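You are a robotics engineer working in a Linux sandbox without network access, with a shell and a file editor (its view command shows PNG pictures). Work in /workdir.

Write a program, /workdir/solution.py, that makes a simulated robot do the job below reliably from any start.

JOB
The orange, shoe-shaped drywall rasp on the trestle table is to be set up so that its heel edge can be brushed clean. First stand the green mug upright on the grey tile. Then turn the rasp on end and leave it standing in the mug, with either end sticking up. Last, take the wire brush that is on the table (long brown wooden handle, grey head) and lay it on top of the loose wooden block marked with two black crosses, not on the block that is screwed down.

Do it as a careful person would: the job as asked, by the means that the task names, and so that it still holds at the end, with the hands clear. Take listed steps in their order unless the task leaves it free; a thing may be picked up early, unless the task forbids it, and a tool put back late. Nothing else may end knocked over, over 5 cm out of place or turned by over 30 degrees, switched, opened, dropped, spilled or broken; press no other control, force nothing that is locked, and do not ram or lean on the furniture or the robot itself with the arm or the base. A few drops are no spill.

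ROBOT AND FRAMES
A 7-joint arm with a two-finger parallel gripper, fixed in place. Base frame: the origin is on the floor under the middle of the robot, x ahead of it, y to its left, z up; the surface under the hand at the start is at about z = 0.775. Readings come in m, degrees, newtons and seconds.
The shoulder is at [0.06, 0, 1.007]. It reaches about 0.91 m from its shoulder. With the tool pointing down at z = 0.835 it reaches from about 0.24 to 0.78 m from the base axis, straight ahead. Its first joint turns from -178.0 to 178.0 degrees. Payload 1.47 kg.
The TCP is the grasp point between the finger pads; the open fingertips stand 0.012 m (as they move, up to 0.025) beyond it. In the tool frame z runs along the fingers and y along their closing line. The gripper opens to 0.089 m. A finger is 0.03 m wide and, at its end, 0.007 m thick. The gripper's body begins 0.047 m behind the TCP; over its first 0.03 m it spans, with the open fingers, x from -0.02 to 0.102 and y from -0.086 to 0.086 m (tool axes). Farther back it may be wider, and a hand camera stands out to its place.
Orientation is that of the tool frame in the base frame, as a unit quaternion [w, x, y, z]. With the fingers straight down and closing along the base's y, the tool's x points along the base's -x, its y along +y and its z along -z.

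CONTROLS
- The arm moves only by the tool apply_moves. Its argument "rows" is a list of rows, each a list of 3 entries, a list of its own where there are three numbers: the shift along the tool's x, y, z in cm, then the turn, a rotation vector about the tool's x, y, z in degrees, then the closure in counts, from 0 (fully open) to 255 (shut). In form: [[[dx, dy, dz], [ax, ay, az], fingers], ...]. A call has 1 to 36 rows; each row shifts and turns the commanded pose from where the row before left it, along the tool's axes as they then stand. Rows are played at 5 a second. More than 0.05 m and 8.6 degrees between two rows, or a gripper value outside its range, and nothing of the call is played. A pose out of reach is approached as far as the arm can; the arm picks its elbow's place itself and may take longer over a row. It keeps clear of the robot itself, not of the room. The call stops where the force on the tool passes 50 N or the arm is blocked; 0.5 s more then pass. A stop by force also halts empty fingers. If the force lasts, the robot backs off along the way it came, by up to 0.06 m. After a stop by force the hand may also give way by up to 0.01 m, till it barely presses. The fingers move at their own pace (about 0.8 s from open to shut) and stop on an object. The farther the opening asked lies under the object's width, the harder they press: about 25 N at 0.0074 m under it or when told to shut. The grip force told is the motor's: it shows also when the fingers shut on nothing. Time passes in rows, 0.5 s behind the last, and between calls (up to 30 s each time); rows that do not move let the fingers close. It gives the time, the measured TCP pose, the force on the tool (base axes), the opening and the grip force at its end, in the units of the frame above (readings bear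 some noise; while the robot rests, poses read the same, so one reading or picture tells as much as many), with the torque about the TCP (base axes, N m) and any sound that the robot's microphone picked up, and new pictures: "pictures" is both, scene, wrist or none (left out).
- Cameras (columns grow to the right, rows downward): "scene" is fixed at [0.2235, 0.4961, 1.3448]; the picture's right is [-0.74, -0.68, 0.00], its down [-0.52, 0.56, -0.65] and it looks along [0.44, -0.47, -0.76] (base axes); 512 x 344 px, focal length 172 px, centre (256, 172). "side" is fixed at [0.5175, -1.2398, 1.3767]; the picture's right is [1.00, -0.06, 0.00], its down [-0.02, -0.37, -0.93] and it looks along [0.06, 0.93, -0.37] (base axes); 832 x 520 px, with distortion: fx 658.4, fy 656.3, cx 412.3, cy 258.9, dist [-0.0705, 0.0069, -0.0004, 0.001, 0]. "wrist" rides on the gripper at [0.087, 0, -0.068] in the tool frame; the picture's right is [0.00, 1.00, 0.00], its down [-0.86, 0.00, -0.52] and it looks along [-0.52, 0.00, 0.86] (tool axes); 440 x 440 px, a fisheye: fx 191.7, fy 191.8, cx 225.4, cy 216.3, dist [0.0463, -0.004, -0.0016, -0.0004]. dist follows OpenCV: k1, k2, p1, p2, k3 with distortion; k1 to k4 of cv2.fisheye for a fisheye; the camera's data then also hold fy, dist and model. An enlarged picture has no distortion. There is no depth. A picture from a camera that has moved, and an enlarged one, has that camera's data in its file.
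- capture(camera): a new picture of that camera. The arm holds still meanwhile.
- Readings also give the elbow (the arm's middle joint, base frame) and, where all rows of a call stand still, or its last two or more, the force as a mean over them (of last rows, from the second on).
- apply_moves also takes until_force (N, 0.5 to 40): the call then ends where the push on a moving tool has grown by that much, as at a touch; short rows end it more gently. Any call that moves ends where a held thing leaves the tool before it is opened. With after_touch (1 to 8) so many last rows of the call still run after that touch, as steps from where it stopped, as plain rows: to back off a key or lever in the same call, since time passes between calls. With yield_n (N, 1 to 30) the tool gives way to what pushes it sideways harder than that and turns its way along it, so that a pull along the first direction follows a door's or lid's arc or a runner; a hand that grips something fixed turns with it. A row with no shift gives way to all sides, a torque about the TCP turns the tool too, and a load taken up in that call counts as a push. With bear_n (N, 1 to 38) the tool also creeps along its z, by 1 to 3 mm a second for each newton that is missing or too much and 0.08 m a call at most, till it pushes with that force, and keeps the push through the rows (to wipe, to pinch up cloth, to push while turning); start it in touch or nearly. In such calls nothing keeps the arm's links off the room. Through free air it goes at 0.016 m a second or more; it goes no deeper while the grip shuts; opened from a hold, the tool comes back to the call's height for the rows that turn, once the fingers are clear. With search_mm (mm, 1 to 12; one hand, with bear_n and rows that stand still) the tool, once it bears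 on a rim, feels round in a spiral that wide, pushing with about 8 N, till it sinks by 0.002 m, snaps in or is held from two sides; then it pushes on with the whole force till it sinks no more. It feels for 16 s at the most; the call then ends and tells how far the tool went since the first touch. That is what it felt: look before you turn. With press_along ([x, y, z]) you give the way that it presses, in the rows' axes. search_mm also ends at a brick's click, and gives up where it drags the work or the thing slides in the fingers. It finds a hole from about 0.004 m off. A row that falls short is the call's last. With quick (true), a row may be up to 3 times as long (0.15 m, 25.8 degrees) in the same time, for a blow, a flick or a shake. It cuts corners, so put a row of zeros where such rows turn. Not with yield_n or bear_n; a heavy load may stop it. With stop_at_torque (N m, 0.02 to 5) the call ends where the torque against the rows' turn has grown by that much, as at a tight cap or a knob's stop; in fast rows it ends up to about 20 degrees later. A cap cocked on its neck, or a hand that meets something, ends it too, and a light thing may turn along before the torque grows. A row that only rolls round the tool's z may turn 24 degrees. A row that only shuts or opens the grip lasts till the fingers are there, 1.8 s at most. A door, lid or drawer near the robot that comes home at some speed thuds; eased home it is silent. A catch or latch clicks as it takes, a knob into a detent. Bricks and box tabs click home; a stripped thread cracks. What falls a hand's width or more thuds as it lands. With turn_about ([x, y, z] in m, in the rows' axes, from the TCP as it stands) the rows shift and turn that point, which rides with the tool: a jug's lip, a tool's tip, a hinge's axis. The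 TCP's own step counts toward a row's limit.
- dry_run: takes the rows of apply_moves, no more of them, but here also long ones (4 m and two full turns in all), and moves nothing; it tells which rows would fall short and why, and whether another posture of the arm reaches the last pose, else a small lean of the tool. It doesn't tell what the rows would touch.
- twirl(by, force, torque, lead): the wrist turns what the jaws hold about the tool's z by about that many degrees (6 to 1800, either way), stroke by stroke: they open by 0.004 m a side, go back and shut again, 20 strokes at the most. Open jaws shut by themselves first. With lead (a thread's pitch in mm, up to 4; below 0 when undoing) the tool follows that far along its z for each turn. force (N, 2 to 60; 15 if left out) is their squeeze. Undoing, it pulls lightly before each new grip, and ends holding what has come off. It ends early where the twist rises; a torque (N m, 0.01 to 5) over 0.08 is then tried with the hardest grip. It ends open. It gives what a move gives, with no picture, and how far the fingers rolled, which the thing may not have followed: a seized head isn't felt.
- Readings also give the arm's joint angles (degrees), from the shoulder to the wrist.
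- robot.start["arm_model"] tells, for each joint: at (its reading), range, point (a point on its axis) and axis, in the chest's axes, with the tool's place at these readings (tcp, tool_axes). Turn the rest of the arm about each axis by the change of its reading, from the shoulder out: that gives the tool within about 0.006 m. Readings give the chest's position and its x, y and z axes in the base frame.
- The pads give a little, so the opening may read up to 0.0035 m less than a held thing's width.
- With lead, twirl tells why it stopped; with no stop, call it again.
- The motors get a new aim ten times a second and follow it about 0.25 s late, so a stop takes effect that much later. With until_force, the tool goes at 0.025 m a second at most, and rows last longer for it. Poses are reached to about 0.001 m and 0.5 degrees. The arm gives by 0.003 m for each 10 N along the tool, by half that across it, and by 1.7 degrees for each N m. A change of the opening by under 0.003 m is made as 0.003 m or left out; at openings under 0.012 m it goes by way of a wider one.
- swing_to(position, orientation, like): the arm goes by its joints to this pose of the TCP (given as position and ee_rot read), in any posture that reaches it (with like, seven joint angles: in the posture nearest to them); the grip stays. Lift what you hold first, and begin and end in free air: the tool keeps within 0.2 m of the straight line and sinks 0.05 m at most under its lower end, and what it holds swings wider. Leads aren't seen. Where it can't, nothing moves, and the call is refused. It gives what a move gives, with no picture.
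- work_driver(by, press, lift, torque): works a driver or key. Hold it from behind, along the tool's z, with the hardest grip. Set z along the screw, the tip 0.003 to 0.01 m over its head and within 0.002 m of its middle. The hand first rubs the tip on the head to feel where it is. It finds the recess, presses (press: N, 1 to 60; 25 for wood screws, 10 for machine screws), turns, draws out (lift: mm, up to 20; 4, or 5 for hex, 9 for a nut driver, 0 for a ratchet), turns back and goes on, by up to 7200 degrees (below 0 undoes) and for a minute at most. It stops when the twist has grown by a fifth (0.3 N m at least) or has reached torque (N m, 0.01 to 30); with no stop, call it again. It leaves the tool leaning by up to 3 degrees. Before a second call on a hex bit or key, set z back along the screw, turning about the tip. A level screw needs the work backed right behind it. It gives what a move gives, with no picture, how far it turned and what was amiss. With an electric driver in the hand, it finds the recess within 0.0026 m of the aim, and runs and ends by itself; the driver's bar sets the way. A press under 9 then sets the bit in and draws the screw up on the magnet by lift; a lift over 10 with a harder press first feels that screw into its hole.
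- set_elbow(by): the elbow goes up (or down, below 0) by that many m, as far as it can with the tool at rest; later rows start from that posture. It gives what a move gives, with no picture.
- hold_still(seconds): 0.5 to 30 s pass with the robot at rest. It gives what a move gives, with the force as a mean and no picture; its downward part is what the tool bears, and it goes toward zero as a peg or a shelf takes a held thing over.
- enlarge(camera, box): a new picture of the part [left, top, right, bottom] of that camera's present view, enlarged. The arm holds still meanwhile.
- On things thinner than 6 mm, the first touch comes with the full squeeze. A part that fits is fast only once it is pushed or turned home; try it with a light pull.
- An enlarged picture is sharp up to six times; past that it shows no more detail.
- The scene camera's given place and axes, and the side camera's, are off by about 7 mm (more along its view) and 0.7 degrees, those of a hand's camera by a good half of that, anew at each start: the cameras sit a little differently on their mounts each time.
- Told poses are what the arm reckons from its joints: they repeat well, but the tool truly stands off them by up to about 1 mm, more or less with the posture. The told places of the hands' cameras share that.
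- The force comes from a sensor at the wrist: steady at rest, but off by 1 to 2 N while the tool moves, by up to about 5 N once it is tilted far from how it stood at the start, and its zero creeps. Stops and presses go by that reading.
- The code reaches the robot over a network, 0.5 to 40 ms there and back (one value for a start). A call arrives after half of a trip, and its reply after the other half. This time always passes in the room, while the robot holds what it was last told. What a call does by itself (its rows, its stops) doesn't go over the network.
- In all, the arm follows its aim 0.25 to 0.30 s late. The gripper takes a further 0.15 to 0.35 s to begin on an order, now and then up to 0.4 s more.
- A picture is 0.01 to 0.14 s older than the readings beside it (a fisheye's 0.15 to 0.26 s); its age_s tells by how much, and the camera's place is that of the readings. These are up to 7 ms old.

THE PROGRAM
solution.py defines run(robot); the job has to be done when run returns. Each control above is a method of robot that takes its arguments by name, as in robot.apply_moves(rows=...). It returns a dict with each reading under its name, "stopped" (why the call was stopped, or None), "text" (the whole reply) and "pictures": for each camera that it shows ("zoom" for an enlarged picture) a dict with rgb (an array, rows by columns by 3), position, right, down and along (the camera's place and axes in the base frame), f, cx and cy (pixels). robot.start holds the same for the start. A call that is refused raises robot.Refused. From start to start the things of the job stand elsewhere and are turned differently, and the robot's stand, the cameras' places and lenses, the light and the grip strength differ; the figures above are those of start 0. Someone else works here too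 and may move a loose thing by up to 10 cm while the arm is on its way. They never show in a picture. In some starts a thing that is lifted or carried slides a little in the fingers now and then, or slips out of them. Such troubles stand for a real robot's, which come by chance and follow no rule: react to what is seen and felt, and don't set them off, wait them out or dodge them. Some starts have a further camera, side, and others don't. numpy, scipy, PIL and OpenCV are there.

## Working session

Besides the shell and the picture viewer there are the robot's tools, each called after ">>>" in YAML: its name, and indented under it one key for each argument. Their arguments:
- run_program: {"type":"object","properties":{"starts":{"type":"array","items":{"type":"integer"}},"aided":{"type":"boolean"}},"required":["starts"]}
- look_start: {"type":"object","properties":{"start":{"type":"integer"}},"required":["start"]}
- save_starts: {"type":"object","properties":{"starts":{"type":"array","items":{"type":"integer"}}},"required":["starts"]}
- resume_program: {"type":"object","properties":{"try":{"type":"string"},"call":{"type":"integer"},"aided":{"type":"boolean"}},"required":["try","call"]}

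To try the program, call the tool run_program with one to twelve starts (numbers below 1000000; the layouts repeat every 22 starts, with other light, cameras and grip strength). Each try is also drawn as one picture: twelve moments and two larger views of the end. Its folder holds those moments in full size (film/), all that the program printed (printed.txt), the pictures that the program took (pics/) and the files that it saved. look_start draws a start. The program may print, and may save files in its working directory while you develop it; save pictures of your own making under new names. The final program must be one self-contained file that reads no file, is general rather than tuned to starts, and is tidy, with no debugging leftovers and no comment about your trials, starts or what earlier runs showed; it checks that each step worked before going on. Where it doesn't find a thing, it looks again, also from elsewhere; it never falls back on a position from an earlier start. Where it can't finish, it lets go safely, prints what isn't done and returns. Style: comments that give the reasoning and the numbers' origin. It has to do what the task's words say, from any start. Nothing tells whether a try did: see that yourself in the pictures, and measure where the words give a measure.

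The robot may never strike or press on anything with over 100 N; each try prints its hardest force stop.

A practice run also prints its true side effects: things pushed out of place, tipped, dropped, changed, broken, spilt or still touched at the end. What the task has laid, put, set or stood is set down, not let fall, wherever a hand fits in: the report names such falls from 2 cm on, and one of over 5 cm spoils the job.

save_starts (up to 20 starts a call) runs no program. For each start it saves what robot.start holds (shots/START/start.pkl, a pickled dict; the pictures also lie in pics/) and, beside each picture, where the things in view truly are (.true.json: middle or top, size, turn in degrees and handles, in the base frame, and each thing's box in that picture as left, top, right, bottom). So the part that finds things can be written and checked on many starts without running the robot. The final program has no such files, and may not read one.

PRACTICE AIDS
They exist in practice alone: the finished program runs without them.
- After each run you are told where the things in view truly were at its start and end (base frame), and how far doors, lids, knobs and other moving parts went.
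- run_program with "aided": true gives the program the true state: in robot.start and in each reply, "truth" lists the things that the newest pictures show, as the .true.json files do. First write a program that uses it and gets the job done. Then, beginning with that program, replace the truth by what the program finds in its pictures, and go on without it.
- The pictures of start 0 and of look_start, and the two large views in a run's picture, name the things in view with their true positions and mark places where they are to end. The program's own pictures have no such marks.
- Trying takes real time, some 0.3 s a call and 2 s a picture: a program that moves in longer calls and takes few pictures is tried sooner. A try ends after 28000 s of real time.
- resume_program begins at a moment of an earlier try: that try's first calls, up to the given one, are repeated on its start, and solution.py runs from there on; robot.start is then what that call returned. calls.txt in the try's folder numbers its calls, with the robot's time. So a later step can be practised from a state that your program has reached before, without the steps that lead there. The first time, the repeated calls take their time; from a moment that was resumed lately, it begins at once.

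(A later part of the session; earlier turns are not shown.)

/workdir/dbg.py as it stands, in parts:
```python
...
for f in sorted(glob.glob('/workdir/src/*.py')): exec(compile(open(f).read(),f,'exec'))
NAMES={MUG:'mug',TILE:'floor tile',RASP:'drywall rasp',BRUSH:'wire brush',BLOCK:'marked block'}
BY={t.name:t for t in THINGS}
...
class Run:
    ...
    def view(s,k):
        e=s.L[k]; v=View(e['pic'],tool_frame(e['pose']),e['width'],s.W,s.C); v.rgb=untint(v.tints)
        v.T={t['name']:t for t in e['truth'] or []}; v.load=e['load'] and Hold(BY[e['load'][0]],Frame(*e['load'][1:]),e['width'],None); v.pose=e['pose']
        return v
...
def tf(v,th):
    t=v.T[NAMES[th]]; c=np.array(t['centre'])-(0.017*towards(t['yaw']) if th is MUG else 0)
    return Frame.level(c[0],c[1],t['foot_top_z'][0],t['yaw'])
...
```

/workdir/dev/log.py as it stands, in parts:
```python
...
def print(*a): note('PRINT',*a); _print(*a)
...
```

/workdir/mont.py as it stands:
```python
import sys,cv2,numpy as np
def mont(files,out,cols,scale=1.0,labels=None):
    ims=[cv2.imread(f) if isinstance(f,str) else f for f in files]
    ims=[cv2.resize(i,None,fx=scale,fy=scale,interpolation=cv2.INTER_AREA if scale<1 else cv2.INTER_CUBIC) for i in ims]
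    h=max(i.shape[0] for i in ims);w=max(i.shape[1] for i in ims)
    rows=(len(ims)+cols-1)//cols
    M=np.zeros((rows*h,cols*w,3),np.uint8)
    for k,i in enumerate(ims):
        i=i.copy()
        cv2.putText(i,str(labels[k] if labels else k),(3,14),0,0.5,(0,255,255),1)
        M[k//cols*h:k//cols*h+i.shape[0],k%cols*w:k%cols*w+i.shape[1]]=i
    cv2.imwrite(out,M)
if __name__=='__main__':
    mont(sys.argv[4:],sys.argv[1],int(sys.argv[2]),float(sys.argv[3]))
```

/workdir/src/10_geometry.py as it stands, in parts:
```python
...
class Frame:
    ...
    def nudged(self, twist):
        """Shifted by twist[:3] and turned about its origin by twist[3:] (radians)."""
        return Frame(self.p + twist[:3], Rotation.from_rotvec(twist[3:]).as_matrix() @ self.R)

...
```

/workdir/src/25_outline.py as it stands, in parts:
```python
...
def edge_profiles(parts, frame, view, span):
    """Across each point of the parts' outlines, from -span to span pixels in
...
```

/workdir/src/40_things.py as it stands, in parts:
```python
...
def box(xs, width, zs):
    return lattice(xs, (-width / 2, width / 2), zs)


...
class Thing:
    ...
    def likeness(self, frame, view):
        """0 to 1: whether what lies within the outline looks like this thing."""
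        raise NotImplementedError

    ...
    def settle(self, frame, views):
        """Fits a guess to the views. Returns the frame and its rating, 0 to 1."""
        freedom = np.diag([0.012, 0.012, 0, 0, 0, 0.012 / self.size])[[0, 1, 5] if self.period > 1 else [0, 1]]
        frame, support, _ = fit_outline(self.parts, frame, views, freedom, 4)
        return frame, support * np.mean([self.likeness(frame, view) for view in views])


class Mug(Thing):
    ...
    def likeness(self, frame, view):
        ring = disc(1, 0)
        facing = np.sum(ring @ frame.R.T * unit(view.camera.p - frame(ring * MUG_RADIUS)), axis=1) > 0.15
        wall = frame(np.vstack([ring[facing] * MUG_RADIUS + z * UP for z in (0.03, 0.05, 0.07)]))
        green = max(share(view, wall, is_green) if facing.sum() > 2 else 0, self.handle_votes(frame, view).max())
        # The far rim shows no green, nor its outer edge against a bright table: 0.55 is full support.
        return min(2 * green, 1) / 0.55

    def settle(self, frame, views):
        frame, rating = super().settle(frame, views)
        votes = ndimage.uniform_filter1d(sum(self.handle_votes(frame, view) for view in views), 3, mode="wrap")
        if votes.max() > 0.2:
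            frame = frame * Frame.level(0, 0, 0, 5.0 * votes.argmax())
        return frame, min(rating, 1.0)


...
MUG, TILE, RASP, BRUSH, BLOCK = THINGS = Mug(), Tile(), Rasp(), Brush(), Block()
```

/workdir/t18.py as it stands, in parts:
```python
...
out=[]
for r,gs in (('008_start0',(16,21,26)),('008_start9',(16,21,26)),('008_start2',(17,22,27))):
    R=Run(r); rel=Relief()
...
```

View /workdir/v/b.png

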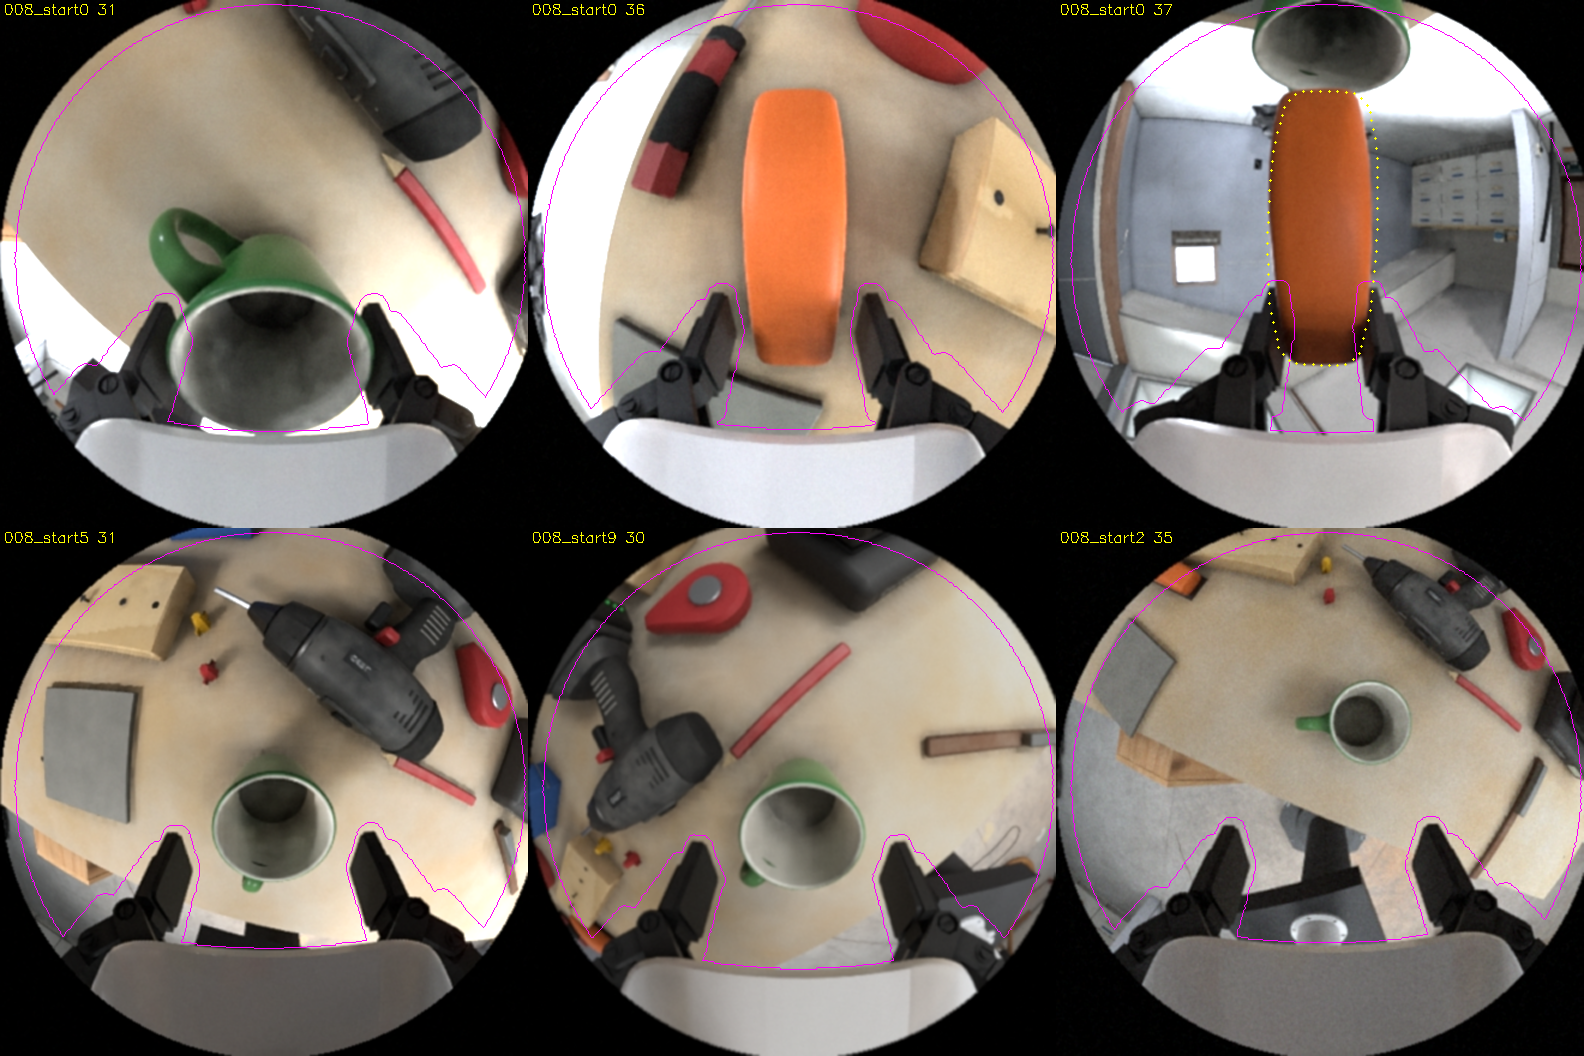

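View /workdir/v/a.png

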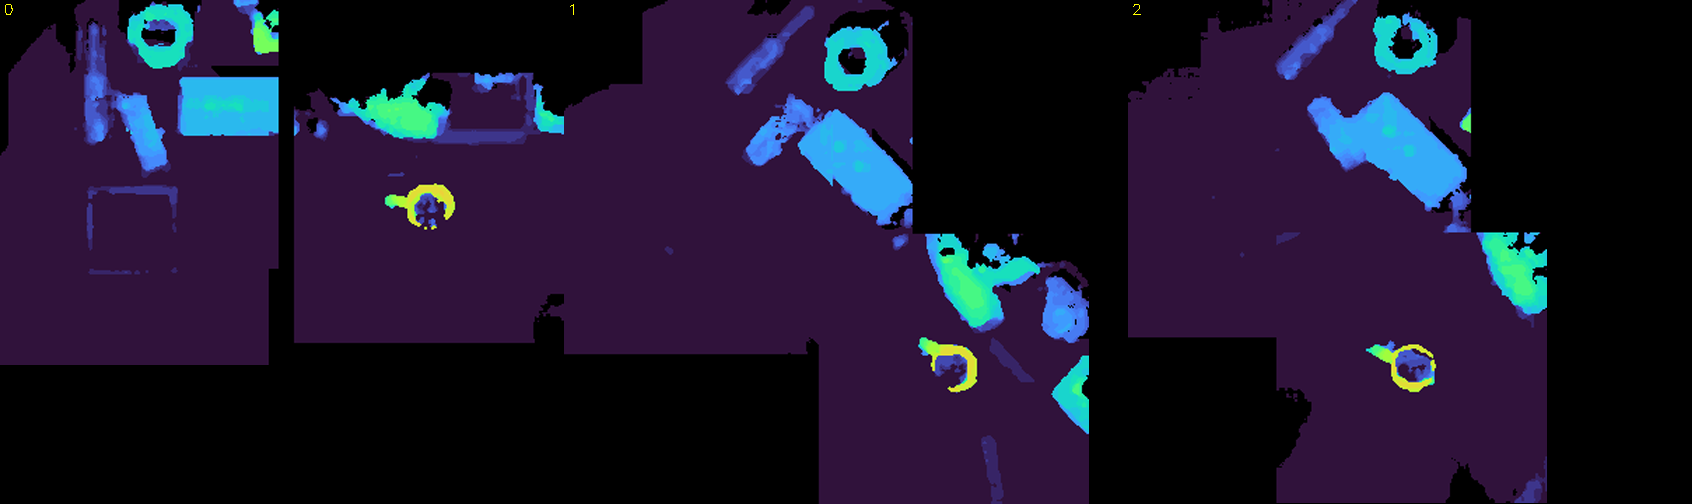

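```bash
cd /workdir && cat > t19.py <<'E'
from dbg import *
G=[]
for r,ks in (('008_start0',[9,10,15,17,19,20,22,26,32,33,34,35,36]),('008_start9',list(range(3,27))),('008_start5',list(range(3,27)))):
    R=Run(r); V=[R.view(k) for k in ks]; V=[v for v in V if 'drywall rasp' in v.T]
    F=tf(V[0],RASP); V=[v for v in V if np.linalg.norm(v.camera.p-F.p)<0.55 and RASP.likeness(F,v)>0.8]
    F=RASP.settle(F,V)[0]; G.append([F,V]); print(r,len(V))
def shape(p):
    p=p/1000; xs=p[[0,1,2,3]]; ws=p[4:8]; ts=p[8:12]
    return np.vstack([box((-x,x),w-n,zs) for x,w,t in zip(xs,ws,ts) for n,zs in((0,(p[14],t-p[12])),(p[13],(t,)))])
def res(p,fr):
    out=[]
    for (F,V),d in zip(G,fr):
        F=F.nudged(np.array([d[0],d[1],0,0,0,d[2]*10])/1000)
        s=0;n=0
        for v in V:
            for pts,nr,pr in edge_profiles([(shape(p),np.array([0,.5,-.5]))],F,v,3):
                pr=np.maximum(pr-0.6*pr.max(1,keepdims=True),0); ok=pr.max(1)>0.08
                off=(pr*np.arange(-3,3.1,.5)).sum(1)[ok]/pr.sum(1)[ok]; s+=np.log1p(off**2).sum(); n+=ok.sum()
        out.append(s/n)
    return np.mean(out)
q=np.r_[65,58,32,5,34,39,42,42,27,34,43,46,8,10,5,np.zeros(9)].astype(float)
f=lambda q:res(q[:15],q[15:].reshape(3,3))
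best=f(q); print(best)
for step in (2,1,1,.5,.5):
    for i in range(len(q)):
        if i in(2,3): continue
        for sg in(1,-1):
            n=q.copy(); n[i]+=sg*step*(.4 if i>=15 else 1); v=f(n)
            if v<best-1e-4: best=v;q=n;break
    print(round(best,3),q[:15])
E
time python3 t19.py
```

```text
008_start0 12
008_start9 14
008_start5 14
0.5237195543446966
0.338 [65. 56. 32.  5. 34. 37. 40. 40. 27. 34. 41. 44.  8. 12.  3.]
0.317 [65. 57. 32.  5. 35. 38. 40. 40. 27. 33. 40. 44.  8. 13.  3.]
0.314 [65. 57. 32.  5. 34. 38. 40. 40. 27. 32. 39. 44.  8. 13.  3.]
0.301 [65.  57.5 32.   5.  33.5 38.5 40.5 39.5 26.5 32.  38.5 44.5  8.  13.
  3.5]
0.3 [65.  57.5 32.   5.  33.  38.5 40.5 39.5 26.5 32.  38.  44.5  8.  13.
  3.5]
real	0m5.832s
user	0m5.913s
sys	0m0.420s
```

```bash
cd /workdir && wc -l src/*.py dev/*.py && cat build.py && cat src/10_geometry.py src/20_view.py
```

```text
  139 src/10_geometry.py
  134 src/20_view.py
   47 src/25_outline.py
   62 src/27_calibration.py
  131 src/30_stereo.py
  160 src/40_things.py
   67 src/50_arm.py
  163 src/55_eyes.py
  259 src/60_job.py
   32 dev/base.py
   22 dev/cam.py
   30 dev/e1.py
   31 dev/e2.py
   52 dev/e3.py
   49 dev/e4.py
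   22 dev/e5.py
   45 dev/log.py
 1445 total
import glob,sys
s=''.join(open(f).read() for f in sorted(glob.glob('src/*.py')) if not (len(sys.argv)>1 and sys.argv[1].startswith('dev/e') and 'job' in f))
for extra in sys.argv[1:]: s+='\n\n'+open(extra).read()
open('solution.py','w').write(s); compile(s,'solution.py','exec'); print(len(s.splitlines()),'lines')
import copy
import itertools

import cv2
import numpy as np
from scipy import ndimage
from scipy.optimize import least_squares
from scipy.spatial.transform import Rotation

# ------------------------------------------------------------------ figures
# Metres, degrees and newtons throughout.

# From the robot's description.
TABLE = 0.775                               # height of the table top
SHOULDER = np.array([0.06, 0.0, 1.007])
CAMERA = np.array([0.087, 0.0, -0.068])     # hand camera, tool frame
OPEN = 0.0887                               # widest opening
PLUMB = 31.0        # the camera is pitched by this: at such a lean it looks straight down

# From the arm's model: the wrist lies this far behind the TCP and beside the
# tool's axis, and gets this far from the shoulder.
WRIST_BACK, WRIST_ASIDE, WRIST_REACH = 0.2466, 0.0763, 0.649

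# Sizes of the things, measured in enlarged pictures.
MUG_RADIUS, MUG_HEIGHT, MUG_BORE, MUG_FLOOR = 0.039, 0.095, 0.0345, 0.008
TILE_SIDE, TILE_HEIGHT = 0.150, 0.009
RASP_LENGTH, RASP_WIDTH, RASP_HEIGHT = 0.140, 0.042, 0.046
BRUSH_LENGTH, BRUSH_WIDTH, BRUSH_HEIGHT, HANDLE_HEIGHT = 0.260, 0.022, 0.026, 0.012
BLOCK_LENGTH, BLOCK_WIDTH, BLOCK_HEIGHT = 0.160, 0.089, 0.038
CROSS_SPACING = 0.080

UP = np.array([0.0, 0.0, 1.0])


# ----------------------------------------------------------------- geometry

def unit(v):
    return v / (np.linalg.norm(v, axis=-1, keepdims=True) + 1e-12)


def wrap(angle, period=360.0):
    return (angle + period / 2) % period - period / 2


def towards(angle):
    """Level unit vector(s) of a compass angle."""
    a = np.radians(angle)
    return np.stack([np.cos(a), np.sin(a), 0 * a], -1)


def bearing(v):
    v = np.asarray(v)
    return np.degrees(np.arctan2(v[..., 1], v[..., 0]))


def radius(v):
    v = np.asarray(v)
    return np.hypot(v[..., 0], v[..., 1])


def lattice(*axes):
    """All combinations of the axes' values, one per row."""
    return np.stack(np.meshgrid(*axes, indexing="ij"), -1).reshape(-1, len(axes)).astype(float)


class Frame:
    """A rigid placement: origin p and axes R (columns)."""

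    def __init__(self, p, R=np.eye(3)):
        self.p, self.R = np.array(p, float), np.array(R, float)

    @staticmethod
    def level(x, y, z, yaw):
        return Frame([x, y, z], Rotation.from_euler("z", yaw, degrees=True).as_matrix())

    def __call__(self, points):
        return np.asarray(points) @ self.R.T + self.p

    def __mul__(self, other):
        return Frame(self(other.p), self.R @ other.R)

    def inverse(self):
        return Frame(-self.p @ self.R, self.R.T)

    def nudged(self, twist):
        """Shifted by twist[:3] and turned about its origin by twist[3:] (radians)."""
        return Frame(self.p + twist[:3], Rotation.from_rotvec(twist[3:]).as_matrix() @ self.R)

    @property
    def yaw(self):
        return float(bearing(self.R[:, 0]))


# A pose of the tool is [x, y, z, heading, lean, roll]. With lean and roll zero
# the fingers point down and the camera is on the side of the heading; lean
# swings the fingers towards the heading, roll swings them to its left.

def tool_axes(pose):
    pose = np.asarray(pose, float)
    angles = pose[..., [3, 5, 4]] * [1, 1, -1]
    return Rotation.from_euler("ZXY", angles, degrees=True).as_matrix() * [1, -1, -1]


def tool_frame(pose):
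    return Frame(pose[:3], tool_axes(pose))


def make_pose(place, heading, lean, roll=0.0, point=(0.0, 0.0, 0.0)):
    """The pose that brings a point of the tool frame to a place. The heading is
    taken within half a turn of straight out, which is the range of the last joint."""
    out = bearing(place)
    pose = np.array([*place, out + wrap(heading - out), lean, roll], float)
    pose[:3] -= tool_axes(pose) @ point
    return pose


def shifted(pose, by):
    return pose + np.r_[by, 0.0, 0.0, 0.0]


def between(way, step, turn):
    """Poses along a list of waypoints, no more than step and turn apart."""
    poses = [way[0]]
    for a, b in zip(way, way[1:]):
        n = int(np.ceil(max(np.linalg.norm((b - a)[:3]) / step, np.abs((b - a)[3:]).sum() / turn, 1)))
        poses += [a + (b - a) * (i + 1) / n for i in range(n)]
    return np.array(poses)


def wrist_places(poses):
    """Where the wrist stands when it is turned towards the shoulder, as it is at long reach."""
    z = tool_axes(poses)[..., 2]
    hub = poses[..., :3] - WRIST_BACK * z
    home = SHOULDER - hub
    return hub + WRIST_ASIDE * unit(home - z * np.sum(home * z, -1, keepdims=True))


def spare_reach(poses):
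    return WRIST_REACH - np.linalg.norm(wrist_places(poses) - SHOULDER, axis=-1)


# ----------------------------------------------------------------- pictures

class Grid:
    """A level raster: cell [i, j] lies at origin + (i, j) * cell."""

    def __init__(self, low, high, cell):
        self.origin, self.cell = np.array(low[:2], float), cell
        self.shape = tuple(np.ceil((np.array(high[:2]) - self.origin) / cell).astype(int) + 1)

    @staticmethod
    def around(place, half, cell):
        return Grid(np.asarray(place[:2]) - half, np.asarray(place[:2]) + half, cell)

    def points(self, z):
        xy = np.moveaxis(np.indices(self.shape), 0, -1) * self.cell + self.origin
        return np.dstack([xy, np.broadcast_to(z, self.shape)]).astype(np.float32)

    def place(self, index, z):
        return np.r_[self.origin + np.asarray(index) * self.cell, z]

    def index(self, points):
        ij = np.rint((np.asarray(points)[..., :2] - self.origin) / self.cell).astype(int)
        return np.clip(ij[..., 0], 0, self.shape[0] - 1), np.clip(ij[..., 1], 0, self.shape[1] - 1)


def fingertip(opening):
    """How far the tips stand beyond the TCP: they ride on 55 mm links, from
    12 mm when open to 25 mm when nearly shut."""
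    return np.sqrt(0.055 ** 2 - (opening / 2 - 0.009) ** 2) - 0.030


def hand_parts(opening):
    """The hand as convex parts (corner points, tool frame), measured in side views."""
    tip, y = fingertip(opening), opening / 2

    def slab(*sections):
        return np.vstack([lattice(xs, ys, [z]) for xs, ys, z in sections])

    parts = []
    for side in (-1, 1):
        mirror = [1, side, 1]
        wide, narrow = (-0.015, 0.016), (-0.008, 0.008)
        parts += [slab((wide, (y, y + 0.007), tip), (wide, (y, y + 0.007), tip - 0.012)) * mirror,
                  slab((wide, (y, y + 0.011), tip - 0.012), (wide, (y, y + 0.018), tip - 0.050)) * mirror,
                  slab(((-0.015, 0.020), (y + 0.004, y + 0.020), tip - 0.045),
                       (narrow, (0.03, y + 0.044), tip - 0.076), (narrow, (0.02, 0.053), -0.095)) * mirror]
    body = slab(((-0.020, 0.024), (-0.052, 0.052), -0.047), ((-0.038, 0.036), (-0.052, 0.052), -0.065),
                ((-0.038, 0.036), (-0.052, 0.052), -0.145))
    rear_box = slab(*[((-0.058, -0.034), (-0.018, 0.018), z) for z in (-0.078, -0.122)])
    camera = slab(((0.072, 0.098), (-0.016, 0.016), -0.058), ((0.080, 0.108), (-0.016, 0.016), -0.085),
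                  ((0.030, 0.040), (-0.008, 0.008), -0.125))
    return parts + [body, rear_box, camera]


def white_of(picture):
    """The colour cast, from the gripper's white body at the foot of the hand camera's picture."""
    rows, columns = picture["rgb"].shape[:2]
    body = picture["rgb"][int(0.87 * rows):int(0.95 * rows), int(0.35 * columns):int(0.65 * columns)]
    white = np.median(body.reshape(-1, 3), axis=0)
    return white / white[1]


def tints(rgb):
    """Log brightness, and the log ratios of red and of blue to green. The two
    ratios hardly change between light and shade. They measure about:
    table 0.1, -0.15; tile and brush head 0, -0.03; brush handle 0.21, -0.17;
    blocks 0.14, -0.26; rasp 0.66, -0.64; mug -0.5, -0.55."""
    logs = np.log(rgb + 4)
    return np.stack([logs.mean(-1), logs[..., 0] - logs[..., 1], logs[..., 2] - logs[..., 1]], -1)


def outline(corners, eye, spacing):
    """Points along the silhouette of a convex part, and its outward normals there."""
    rays = corners - eye
    ahead = unit(unit(rays).mean(0))
    across = np.linalg.svd(ahead[None])[2][1:]
    flat = (rays @ across.T) / np.maximum(rays @ ahead, 1e-3)[:, None]
    ring = corners[cv2.convexHull(flat.astype(np.float32), returnPoints=False)[:, 0]]
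    edges = np.roll(ring, -1, axis=0) - ring
    # Edges are weighed by how long they look, not by how long they are.
    ends = np.r_[0, np.cumsum(np.linalg.norm(np.cross(edges, unit(ring + edges / 2 - eye)), axis=1))]
    along = np.interp(np.arange(spacing / 2, ends[-1], spacing), ends, np.arange(len(ends)))
    index = along.astype(int)
    points = ring[index] + edges[index] * (along - index)[:, None]
    normals = unit(np.cross(edges[index], points - eye))
    return points, normals * np.sign(np.sum(normals * (points - corners.mean(0)), 1))[:, None]


class View:
    """One picture of the hand's fisheye camera."""

    def __init__(self, picture, tool, opening, white, correction=None):
        self.focal = np.array([picture["f"], picture["fy"]], np.float32)
        self.middle = np.array([picture["cx"], picture["cy"]], np.float32) - 0.5
        self.dist = picture["dist"]
        self.told = Frame(picture["position"], np.array([picture[k] for k in ("right", "down", "along")]).T)
        self.camera, self.tool = self.told * correction if correction else self.told, tool
        self.tints = tints(cv2.GaussianBlur(picture["rgb"] / white.astype(np.float32), (0, 0), 0.6))
        # Clear is where the picture shows the room: not the lens's dark rim and not the hand,
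        # which may show 14 pixels off while the camera's true place is unknown.
        rows, columns = np.indices(self.tints.shape[:2])
        self.clear = np.float32(np.hypot(columns - self.middle[0], rows - self.middle[1]) < 213)
        self.hide([tool(part) for part in hand_parts(opening)[:-2]], 3 if correction else 14)

    def covered(self, corners):
        """1 where the picture shows a convex part."""
        ring = self.project(outline(corners, self.camera.p, 0.002)[0])
        return cv2.fillPoly(np.zeros(self.tints.shape[:2], np.uint8), [np.int32(np.rint(ring))], 1)

    def hide(self, parts, margin):
        round_brush = cv2.getStructuringElement(cv2.MORPH_ELLIPSE, (2 * margin + 1,) * 2)
        self.clear = self.clear * (cv2.dilate(sum(self.covered(part) for part in parts), round_brush) == 0)

    def project(self, points):
        local = (np.asarray(points, np.float32) - self.camera.p.astype(np.float32)) @ self.camera.R.astype(np.float32)
        xy, z = local[..., :2], local[..., 2:]
        off = np.hypot(xy[..., :1], xy[..., 1:]) + 1e-9
        angle = np.arctan2(off, z)
        square = angle * angle
        k1, k2, k3, k4 = (float(k) for k in self.dist)
        bent = angle * (1 + square * (k1 + square * (k2 + square * (k3 + square * k4))))
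        return xy * (bent / off) * self.focal + self.middle

    @staticmethod
    def pick(image, pixels):
        """Values of an image at an array (rows by columns by 2) of pixel places."""
        return cv2.remap(image, np.ascontiguousarray(pixels, np.float32), None, cv2.INTER_LINEAR)

    def sample(self, points):
        """Tints at an array (rows by columns by 3) of points, and where they are in clear view."""
        pixels = self.project(points)
        return self.pick(self.tints, pixels), self.pick(self.clear, pixels) > 0.99
```

```bash
cd /workdir && cat src/25_outline.py src/27_calibration.py src/30_stereo.py
```

```text
# ----------------------------------------------------------------- outlines

def edge_profiles(parts, frame, view, span):
    """Across each point of the parts' outlines, from -span to span pixels in
    half-pixel steps: how much the picture looks like that part's edge (0 to 1).

    A part is (corners, contrast). The contrast weighs the step in tints from
    outside to inside, so that a clear edge gives about 1."""
    steps = np.arange(-span - 1.5, span + 1.6, 0.5)
    eye = view.camera.p
    for corners, contrast in parts:
        corners = frame(corners)
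        points, normals = outline(corners, eye, 3 * np.linalg.norm(corners.mean(0) - eye) / view.focal[0])
        if len(points):
            pixel = np.linalg.norm(points - eye, axis=1) / view.focal[0]
            tint, clear = view.sample(points[:, None] + (normals * pixel[:, None])[:, None] * steps[:, None])
            step = np.tanh(np.maximum((tint[:, :-6] - tint[:, 6:]) @ contrast, 0)) * (clear[:, :-6] & clear[:, 6:])
            shown = clear[:, len(steps) // 2]
            yield points[shown], (normals / pixel[:, None])[shown], step[shown]


def fit_outline(parts, frame, views, freedom, rounds=3):
    """Moves a frame till its parts' outlines lie on the pictures' edges.

    Each row of freedom is a twist (see Frame.nudged) that may be added or taken
    away; the search narrows threefold each round. Returns the frame, the share
    of the outline that lies on an edge, and the length of outline seen (pixels)."""
    support, seen = 0.0, 0
    for n in range(rounds):
        twists = lattice(*[np.linspace(-1, 1, 9)] * len(freedom)) @ freedom / 3 ** n
        span = max(24 // 2 ** n, 4)
        found = [row for view in views for row in edge_profiles(parts, frame, view, span)]
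        seen = 3 * sum(len(row[0]) for row in found)
        if seen < 30:
            return frame, 0.0, seen
        points, normals, profiles = (np.concatenate(column) for column in zip(*found))
        moves = 2 * twists @ np.c_[normals, np.cross(points - frame.p, normals)].T
        # The edges are widened to the search's step, so that none falls between two trials.
        soft = ndimage.gaussian_filter1d(profiles, max(np.abs(moves).mean() / 4, 1.0), axis=1)
        where = np.clip(moves + 2 * span, 0, 4 * span)
        rows = np.broadcast_to(np.arange(len(points), dtype=float), where.shape)
        best = View.pick(soft, np.dstack([where, rows])).mean(1).argmax()
        frame = frame.nudged(twists[best])
        support = float(np.mean(profiles[np.arange(len(points)), np.rint(where[best]).astype(int)] > 0.3))
    return frame, support, seen


# -------------------------------------------------------------- calibration

def local_contrast(shade):
    """Log brightness against its surroundings, as bytes: the same whatever the exposure."""
    return np.clip(128 + 130 * (shade - cv2.GaussianBlur(shade, (0, 0), 12)), 0, 255).astype(np.uint8)


def shared_corners(first, second):
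    """Sight lines (camera axes) to corners that two views share, followed in
    the pictures as laid flat on the table."""
    grid, z = Grid.around((first.told.p + second.told.p) / 2, 0.4, 0.002), TABLE + 0.02
    (a, seen_a), (b, seen_b) = first.sample(grid.points(z)), second.sample(grid.points(z))
    a, b = local_contrast(a[..., 0]), local_contrast(b[..., 0])
    seen = cv2.erode((seen_a & seen_b).astype(np.uint8), np.ones((15, 15)))
    start = cv2.goodFeaturesToTrack(a, 400, 0.03, 6, mask=seen, blockSize=5)
    if start is None:
        return np.zeros((0, 3)), np.zeros((0, 3))
    end, found, _ = cv2.calcOpticalFlowPyrLK(a, b, start, None, winSize=(13, 13), maxLevel=3)
    back, _, _ = cv2.calcOpticalFlowPyrLK(b, a, end, None, winSize=(13, 13), maxLevel=3)
    good = (found[:, 0] > 0) & (np.linalg.norm(back - start, axis=2)[:, 0] < 0.3)
    good &= np.linalg.norm(end - start, axis=2)[:, 0] * grid.cell < 0.025
    return [unit(view.told.inverse()(np.c_[grid.origin + pixels[good, 0, ::-1] * grid.cell, np.full(good.sum(), z)]))
            for view, pixels in ((first, start), (second, end))]


def seen_tcp(views):
    """Where the camera sees the TCP (its own axes), from the open fingertips.
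    In the mean of many pictures they stand dark against a plain blur."""
    mean = copy.copy(views[0])
    mean.camera, mean.clear = mean.told, np.ones_like(mean.clear)
    mean.tints = np.exp(np.mean([view.tints for view in views], axis=0))
    mean.tints /= np.median(mean.tints[..., 0])
    # The tips' outlines as this camera shows them, measured with its place known.
    tips = [(lattice((-0.012, 0.0167), side * np.array(ys), (back, 0.0095)), np.array([-0.7, 0, 0]))
            for side in (-1, 1) for ys, back in (((0.0439, 0.0513), -0.002), ((0.0439, 0.0440), -0.020))]
    axes = np.linalg.svd((mean.tool.p - mean.told.p)[None])[2]
    frame, _, _ = fit_outline(tips, mean.tool, [mean], np.c_[axes * 0.012, np.zeros((3, 3))], 5)
    return mean.told.inverse()(frame.p)


def camera_correction(views):
    """How the hand camera truly sits against its told place, as a Frame.

    The fingertips fix its place. The rest follows from the two sight lines to
    each corner, which only meet for the right correction."""
    pairs = [(a, b, *shared_corners(a, b)) for a, b in itertools.combinations(views, 2)
             if np.linalg.norm(a.told.p - b.told.p) < 0.3]
    seen, true = seen_tcp(views), views[0].told.inverse()(views[0].tool.p)
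    spread = np.repeat([0.004, 0.007], 3)       # the told 4 mm and 0.4 degrees

    def misses(twist):
        correction, gaps = Frame([0, 0, 0]).nudged(twist), [np.zeros(0)]
        for first, second, a, b in pairs:
            one, two = first.told * correction, second.told * correction
            gaps.append(unit(np.cross(a @ one.R.T, b @ two.R.T)) @ (two.p - one.p))
        # Sight lines miss by about 0.5 mm; wider misses are false matches and count less.
        gaps = np.concatenate(gaps) / 0.0005
        return np.r_[np.sign(gaps) * np.sqrt(np.log1p(gaps ** 2)), twist / spread, (correction(seen) - true) / 0.0001]

    return Frame([0, 0, 0]).nudged(least_squares(misses, np.zeros(6), x_scale=spread).x)


# --------------------------------------------------------------- height map

def sight_heights(view, others, grid, levels):
    """For the sight line from a view to each cell of the table, the height at which it meets something.

    Level by level the other views are compared with this one. The better
    matches count most, as a taller neighbour may hide the point from some."""
    def look(tint):
        slopes = [cv2.Sobel(tint[..., 0], -1, *axis, scale=0.125) for axis in ((1, 0), (0, 1))]
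        return np.dstack([tint * np.float32([1, 4, 4]), 6 * slopes[0], 6 * slopes[1]])

    ground, eye = grid.points(TABLE), view.camera.p.astype(np.float32)
    tint, seen = view.sample(ground)
    own = look(tint)
    costs = np.empty(grid.shape + (len(levels),), np.float32)
    for n, level in enumerate(levels):
        points = ground + (eye - ground) * np.float32(level / (eye[2] - TABLE))
        gaps = []
        for other in others:
            tint, clear = other.sample(points)
            gap = cv2.blur(np.minimum(np.abs(look(tint) - own).sum(-1), 1.5), (3, 3))
            gaps.append(np.where(cv2.erode(np.uint8(clear), np.ones((5, 5))), gap, np.float32(9)))
        best, second = np.sort(gaps, axis=0)[:2]
        costs[..., n] = np.where(best < 9, 0.6 * best + 0.4 * np.where(second < 9, second, best + 0.05), 0.6)
        if level == 0:
            seen &= best < 9
    costs *= seen[..., None]
    # Plain surfaces match at any height: a slight cost on height settles them on the table.
    costs += np.float32(0.02 * (levels != 0) + 0.1 * levels.clip(0))
    return levels[smoothed(costs).argmin(-1)], seen


def smoothed(costs, step=0.15, jump=1.0):
    """Semi-global matching: adds along four directions the cost of changing level."""
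    total = np.zeros_like(costs)
    for swap in (False, True):
        for sense in (1, -1):
            lines = (costs.swapaxes(0, 1) if swap else costs)[::sense]
            sums = (total.swapaxes(0, 1) if swap else total)[::sense]
            run = np.zeros_like(lines[0])
            for line, into in zip(lines, sums):
                run -= run.min(-1, keepdims=True)
                best = np.minimum(run, jump)
                best[:, 1:] = np.minimum(best[:, 1:], run[:, :-1] + step)
                best[:, :-1] = np.minimum(best[:, :-1], run[:, 1:] + step)
                run = line + best
                into += run
    return total


class Relief:
    """Heights above the table, as far as they have been measured."""

    LEVELS = np.arange(0, 0.17, 0.004)
    # Past the table's edge the views meet things down to the floor: these go in even steps of parallax.
    DEPTHS = 0.31 - 1 / np.linspace(1 / (0.31 + TABLE), 1 / 0.32, 20)

    def __init__(self):
        self.grid = Grid((-0.6, -1.3), (1.3, 1.3), 0.0025)
        self.heights = np.zeros(self.grid.shape, np.float32)
        self.known = np.zeros(self.grid.shape, bool)

    def measure(self, views, place):
        """Takes in the surroundings of a place from views a few centimetres apart.
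        A point is solid where two views meet something, and more than see through it."""
        patch = Grid.around(self.grid.place(self.grid.index(place), 0), 0.24, self.grid.cell)
        met, passed = np.zeros((2,) + patch.shape + self.LEVELS.shape, np.int8)
        for view in views:
            eye = view.camera.p.astype(np.float32)
            ground = Grid.around((eye + place) / 2, 0.32, 0.0028)
            heights, seen = sight_heights(view, [v for v in views if v is not view], ground,
                                          np.r_[self.DEPTHS, self.LEVELS])
            heights = np.pad(np.where(seen, heights, np.nan)[1:-1, 1:-1], 1, constant_values=np.nan)
            for n, level in enumerate(self.LEVELS):
                stretch = (eye[2] - TABLE) / (eye[2] - TABLE - level)
                above = level - heights[ground.index(eye + (patch.points(TABLE + level) - eye) * stretch)]
                met[..., n] += np.abs(above) < 0.005
                passed[..., n] += above > 0.005
        solid = (met >= 2) & (met > passed)
        # The top layer of a solid lies one level over its surface.
        heights = cv2.medianBlur(np.float32(np.max(solid * (self.LEVELS - 0.004).clip(0), axis=-1)), 3)
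        # Close by, a cell with no surface lies hidden behind a taller one, which is in the map.
        known = solid.any(-1) | (passed[..., 0] >= 2) | (radius(patch.points(0) - place) < 0.17)
        cells = self.grid.index(patch.points(0)[known])
        self.heights[cells], self.known[cells] = heights[known], True

    def draw(self, heights, corners, height, margin=0):
        """Sets the cells under a convex part, and a margin (cells) round it."""
        ring = cv2.convexHull(np.int32(self.grid.index(corners)).T[:, ::-1].copy())
        cv2.fillConvexPoly(heights, ring, float(height))
        if margin:
            cv2.polylines(heights, [ring], True, float(height), 2 * margin + 1)

    def forget(self, solids):
        """Takes a known thing out: stereo makes it look up to 7 mm wider."""
        for corners in solids:
            self.draw(self.heights, corners, 0, 3)

    def with_solids(self, solids, unknown):
        heights = np.where(self.known, self.heights, np.float32(unknown))
        for corners in solids:
            layer = np.zeros_like(heights)
            self.draw(layer, corners, corners[:, 2].max() - TABLE)
            heights = np.maximum(heights, layer)
        return heights


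class Room:
    """Distance from points near a place to what stands on the table (below 0 inside it), up to 24 mm."""

    STEP = 0.004

    def __init__(self, relief, solids, place):
        self.grid = Grid.around(place, 0.33, relief.grid.cell)
        heights = relief.with_solids(solids, 0)[relief.grid.index(self.grid.points(0))]
        layers = []
        for level in np.arange(0, 0.2, self.STEP):
            solid = np.uint8(heights > max(level, 0.006))       # lower heights are noise
            away, within = (cv2.distanceTransform(mask, cv2.DIST_L2, 5) for mask in (1 - solid, solid))
            layers.append(np.clip((away - within) * self.grid.cell, -0.024, 0.024))
        flat = np.dstack(layers)
        self.distance = flat.copy()
        for n in range(1, 6):
            slant = np.hypot(flat[..., :-n].clip(0), np.float32(n * self.STEP))
            self.distance[..., n:] = np.minimum(self.distance[..., n:], slant)

    def __call__(self, points):
        level = np.clip(np.rint((points[..., 2] - TABLE) / self.STEP).astype(int), 0, self.distance.shape[2] - 1)
        return self.distance[(*self.grid.index(points), level)]
```

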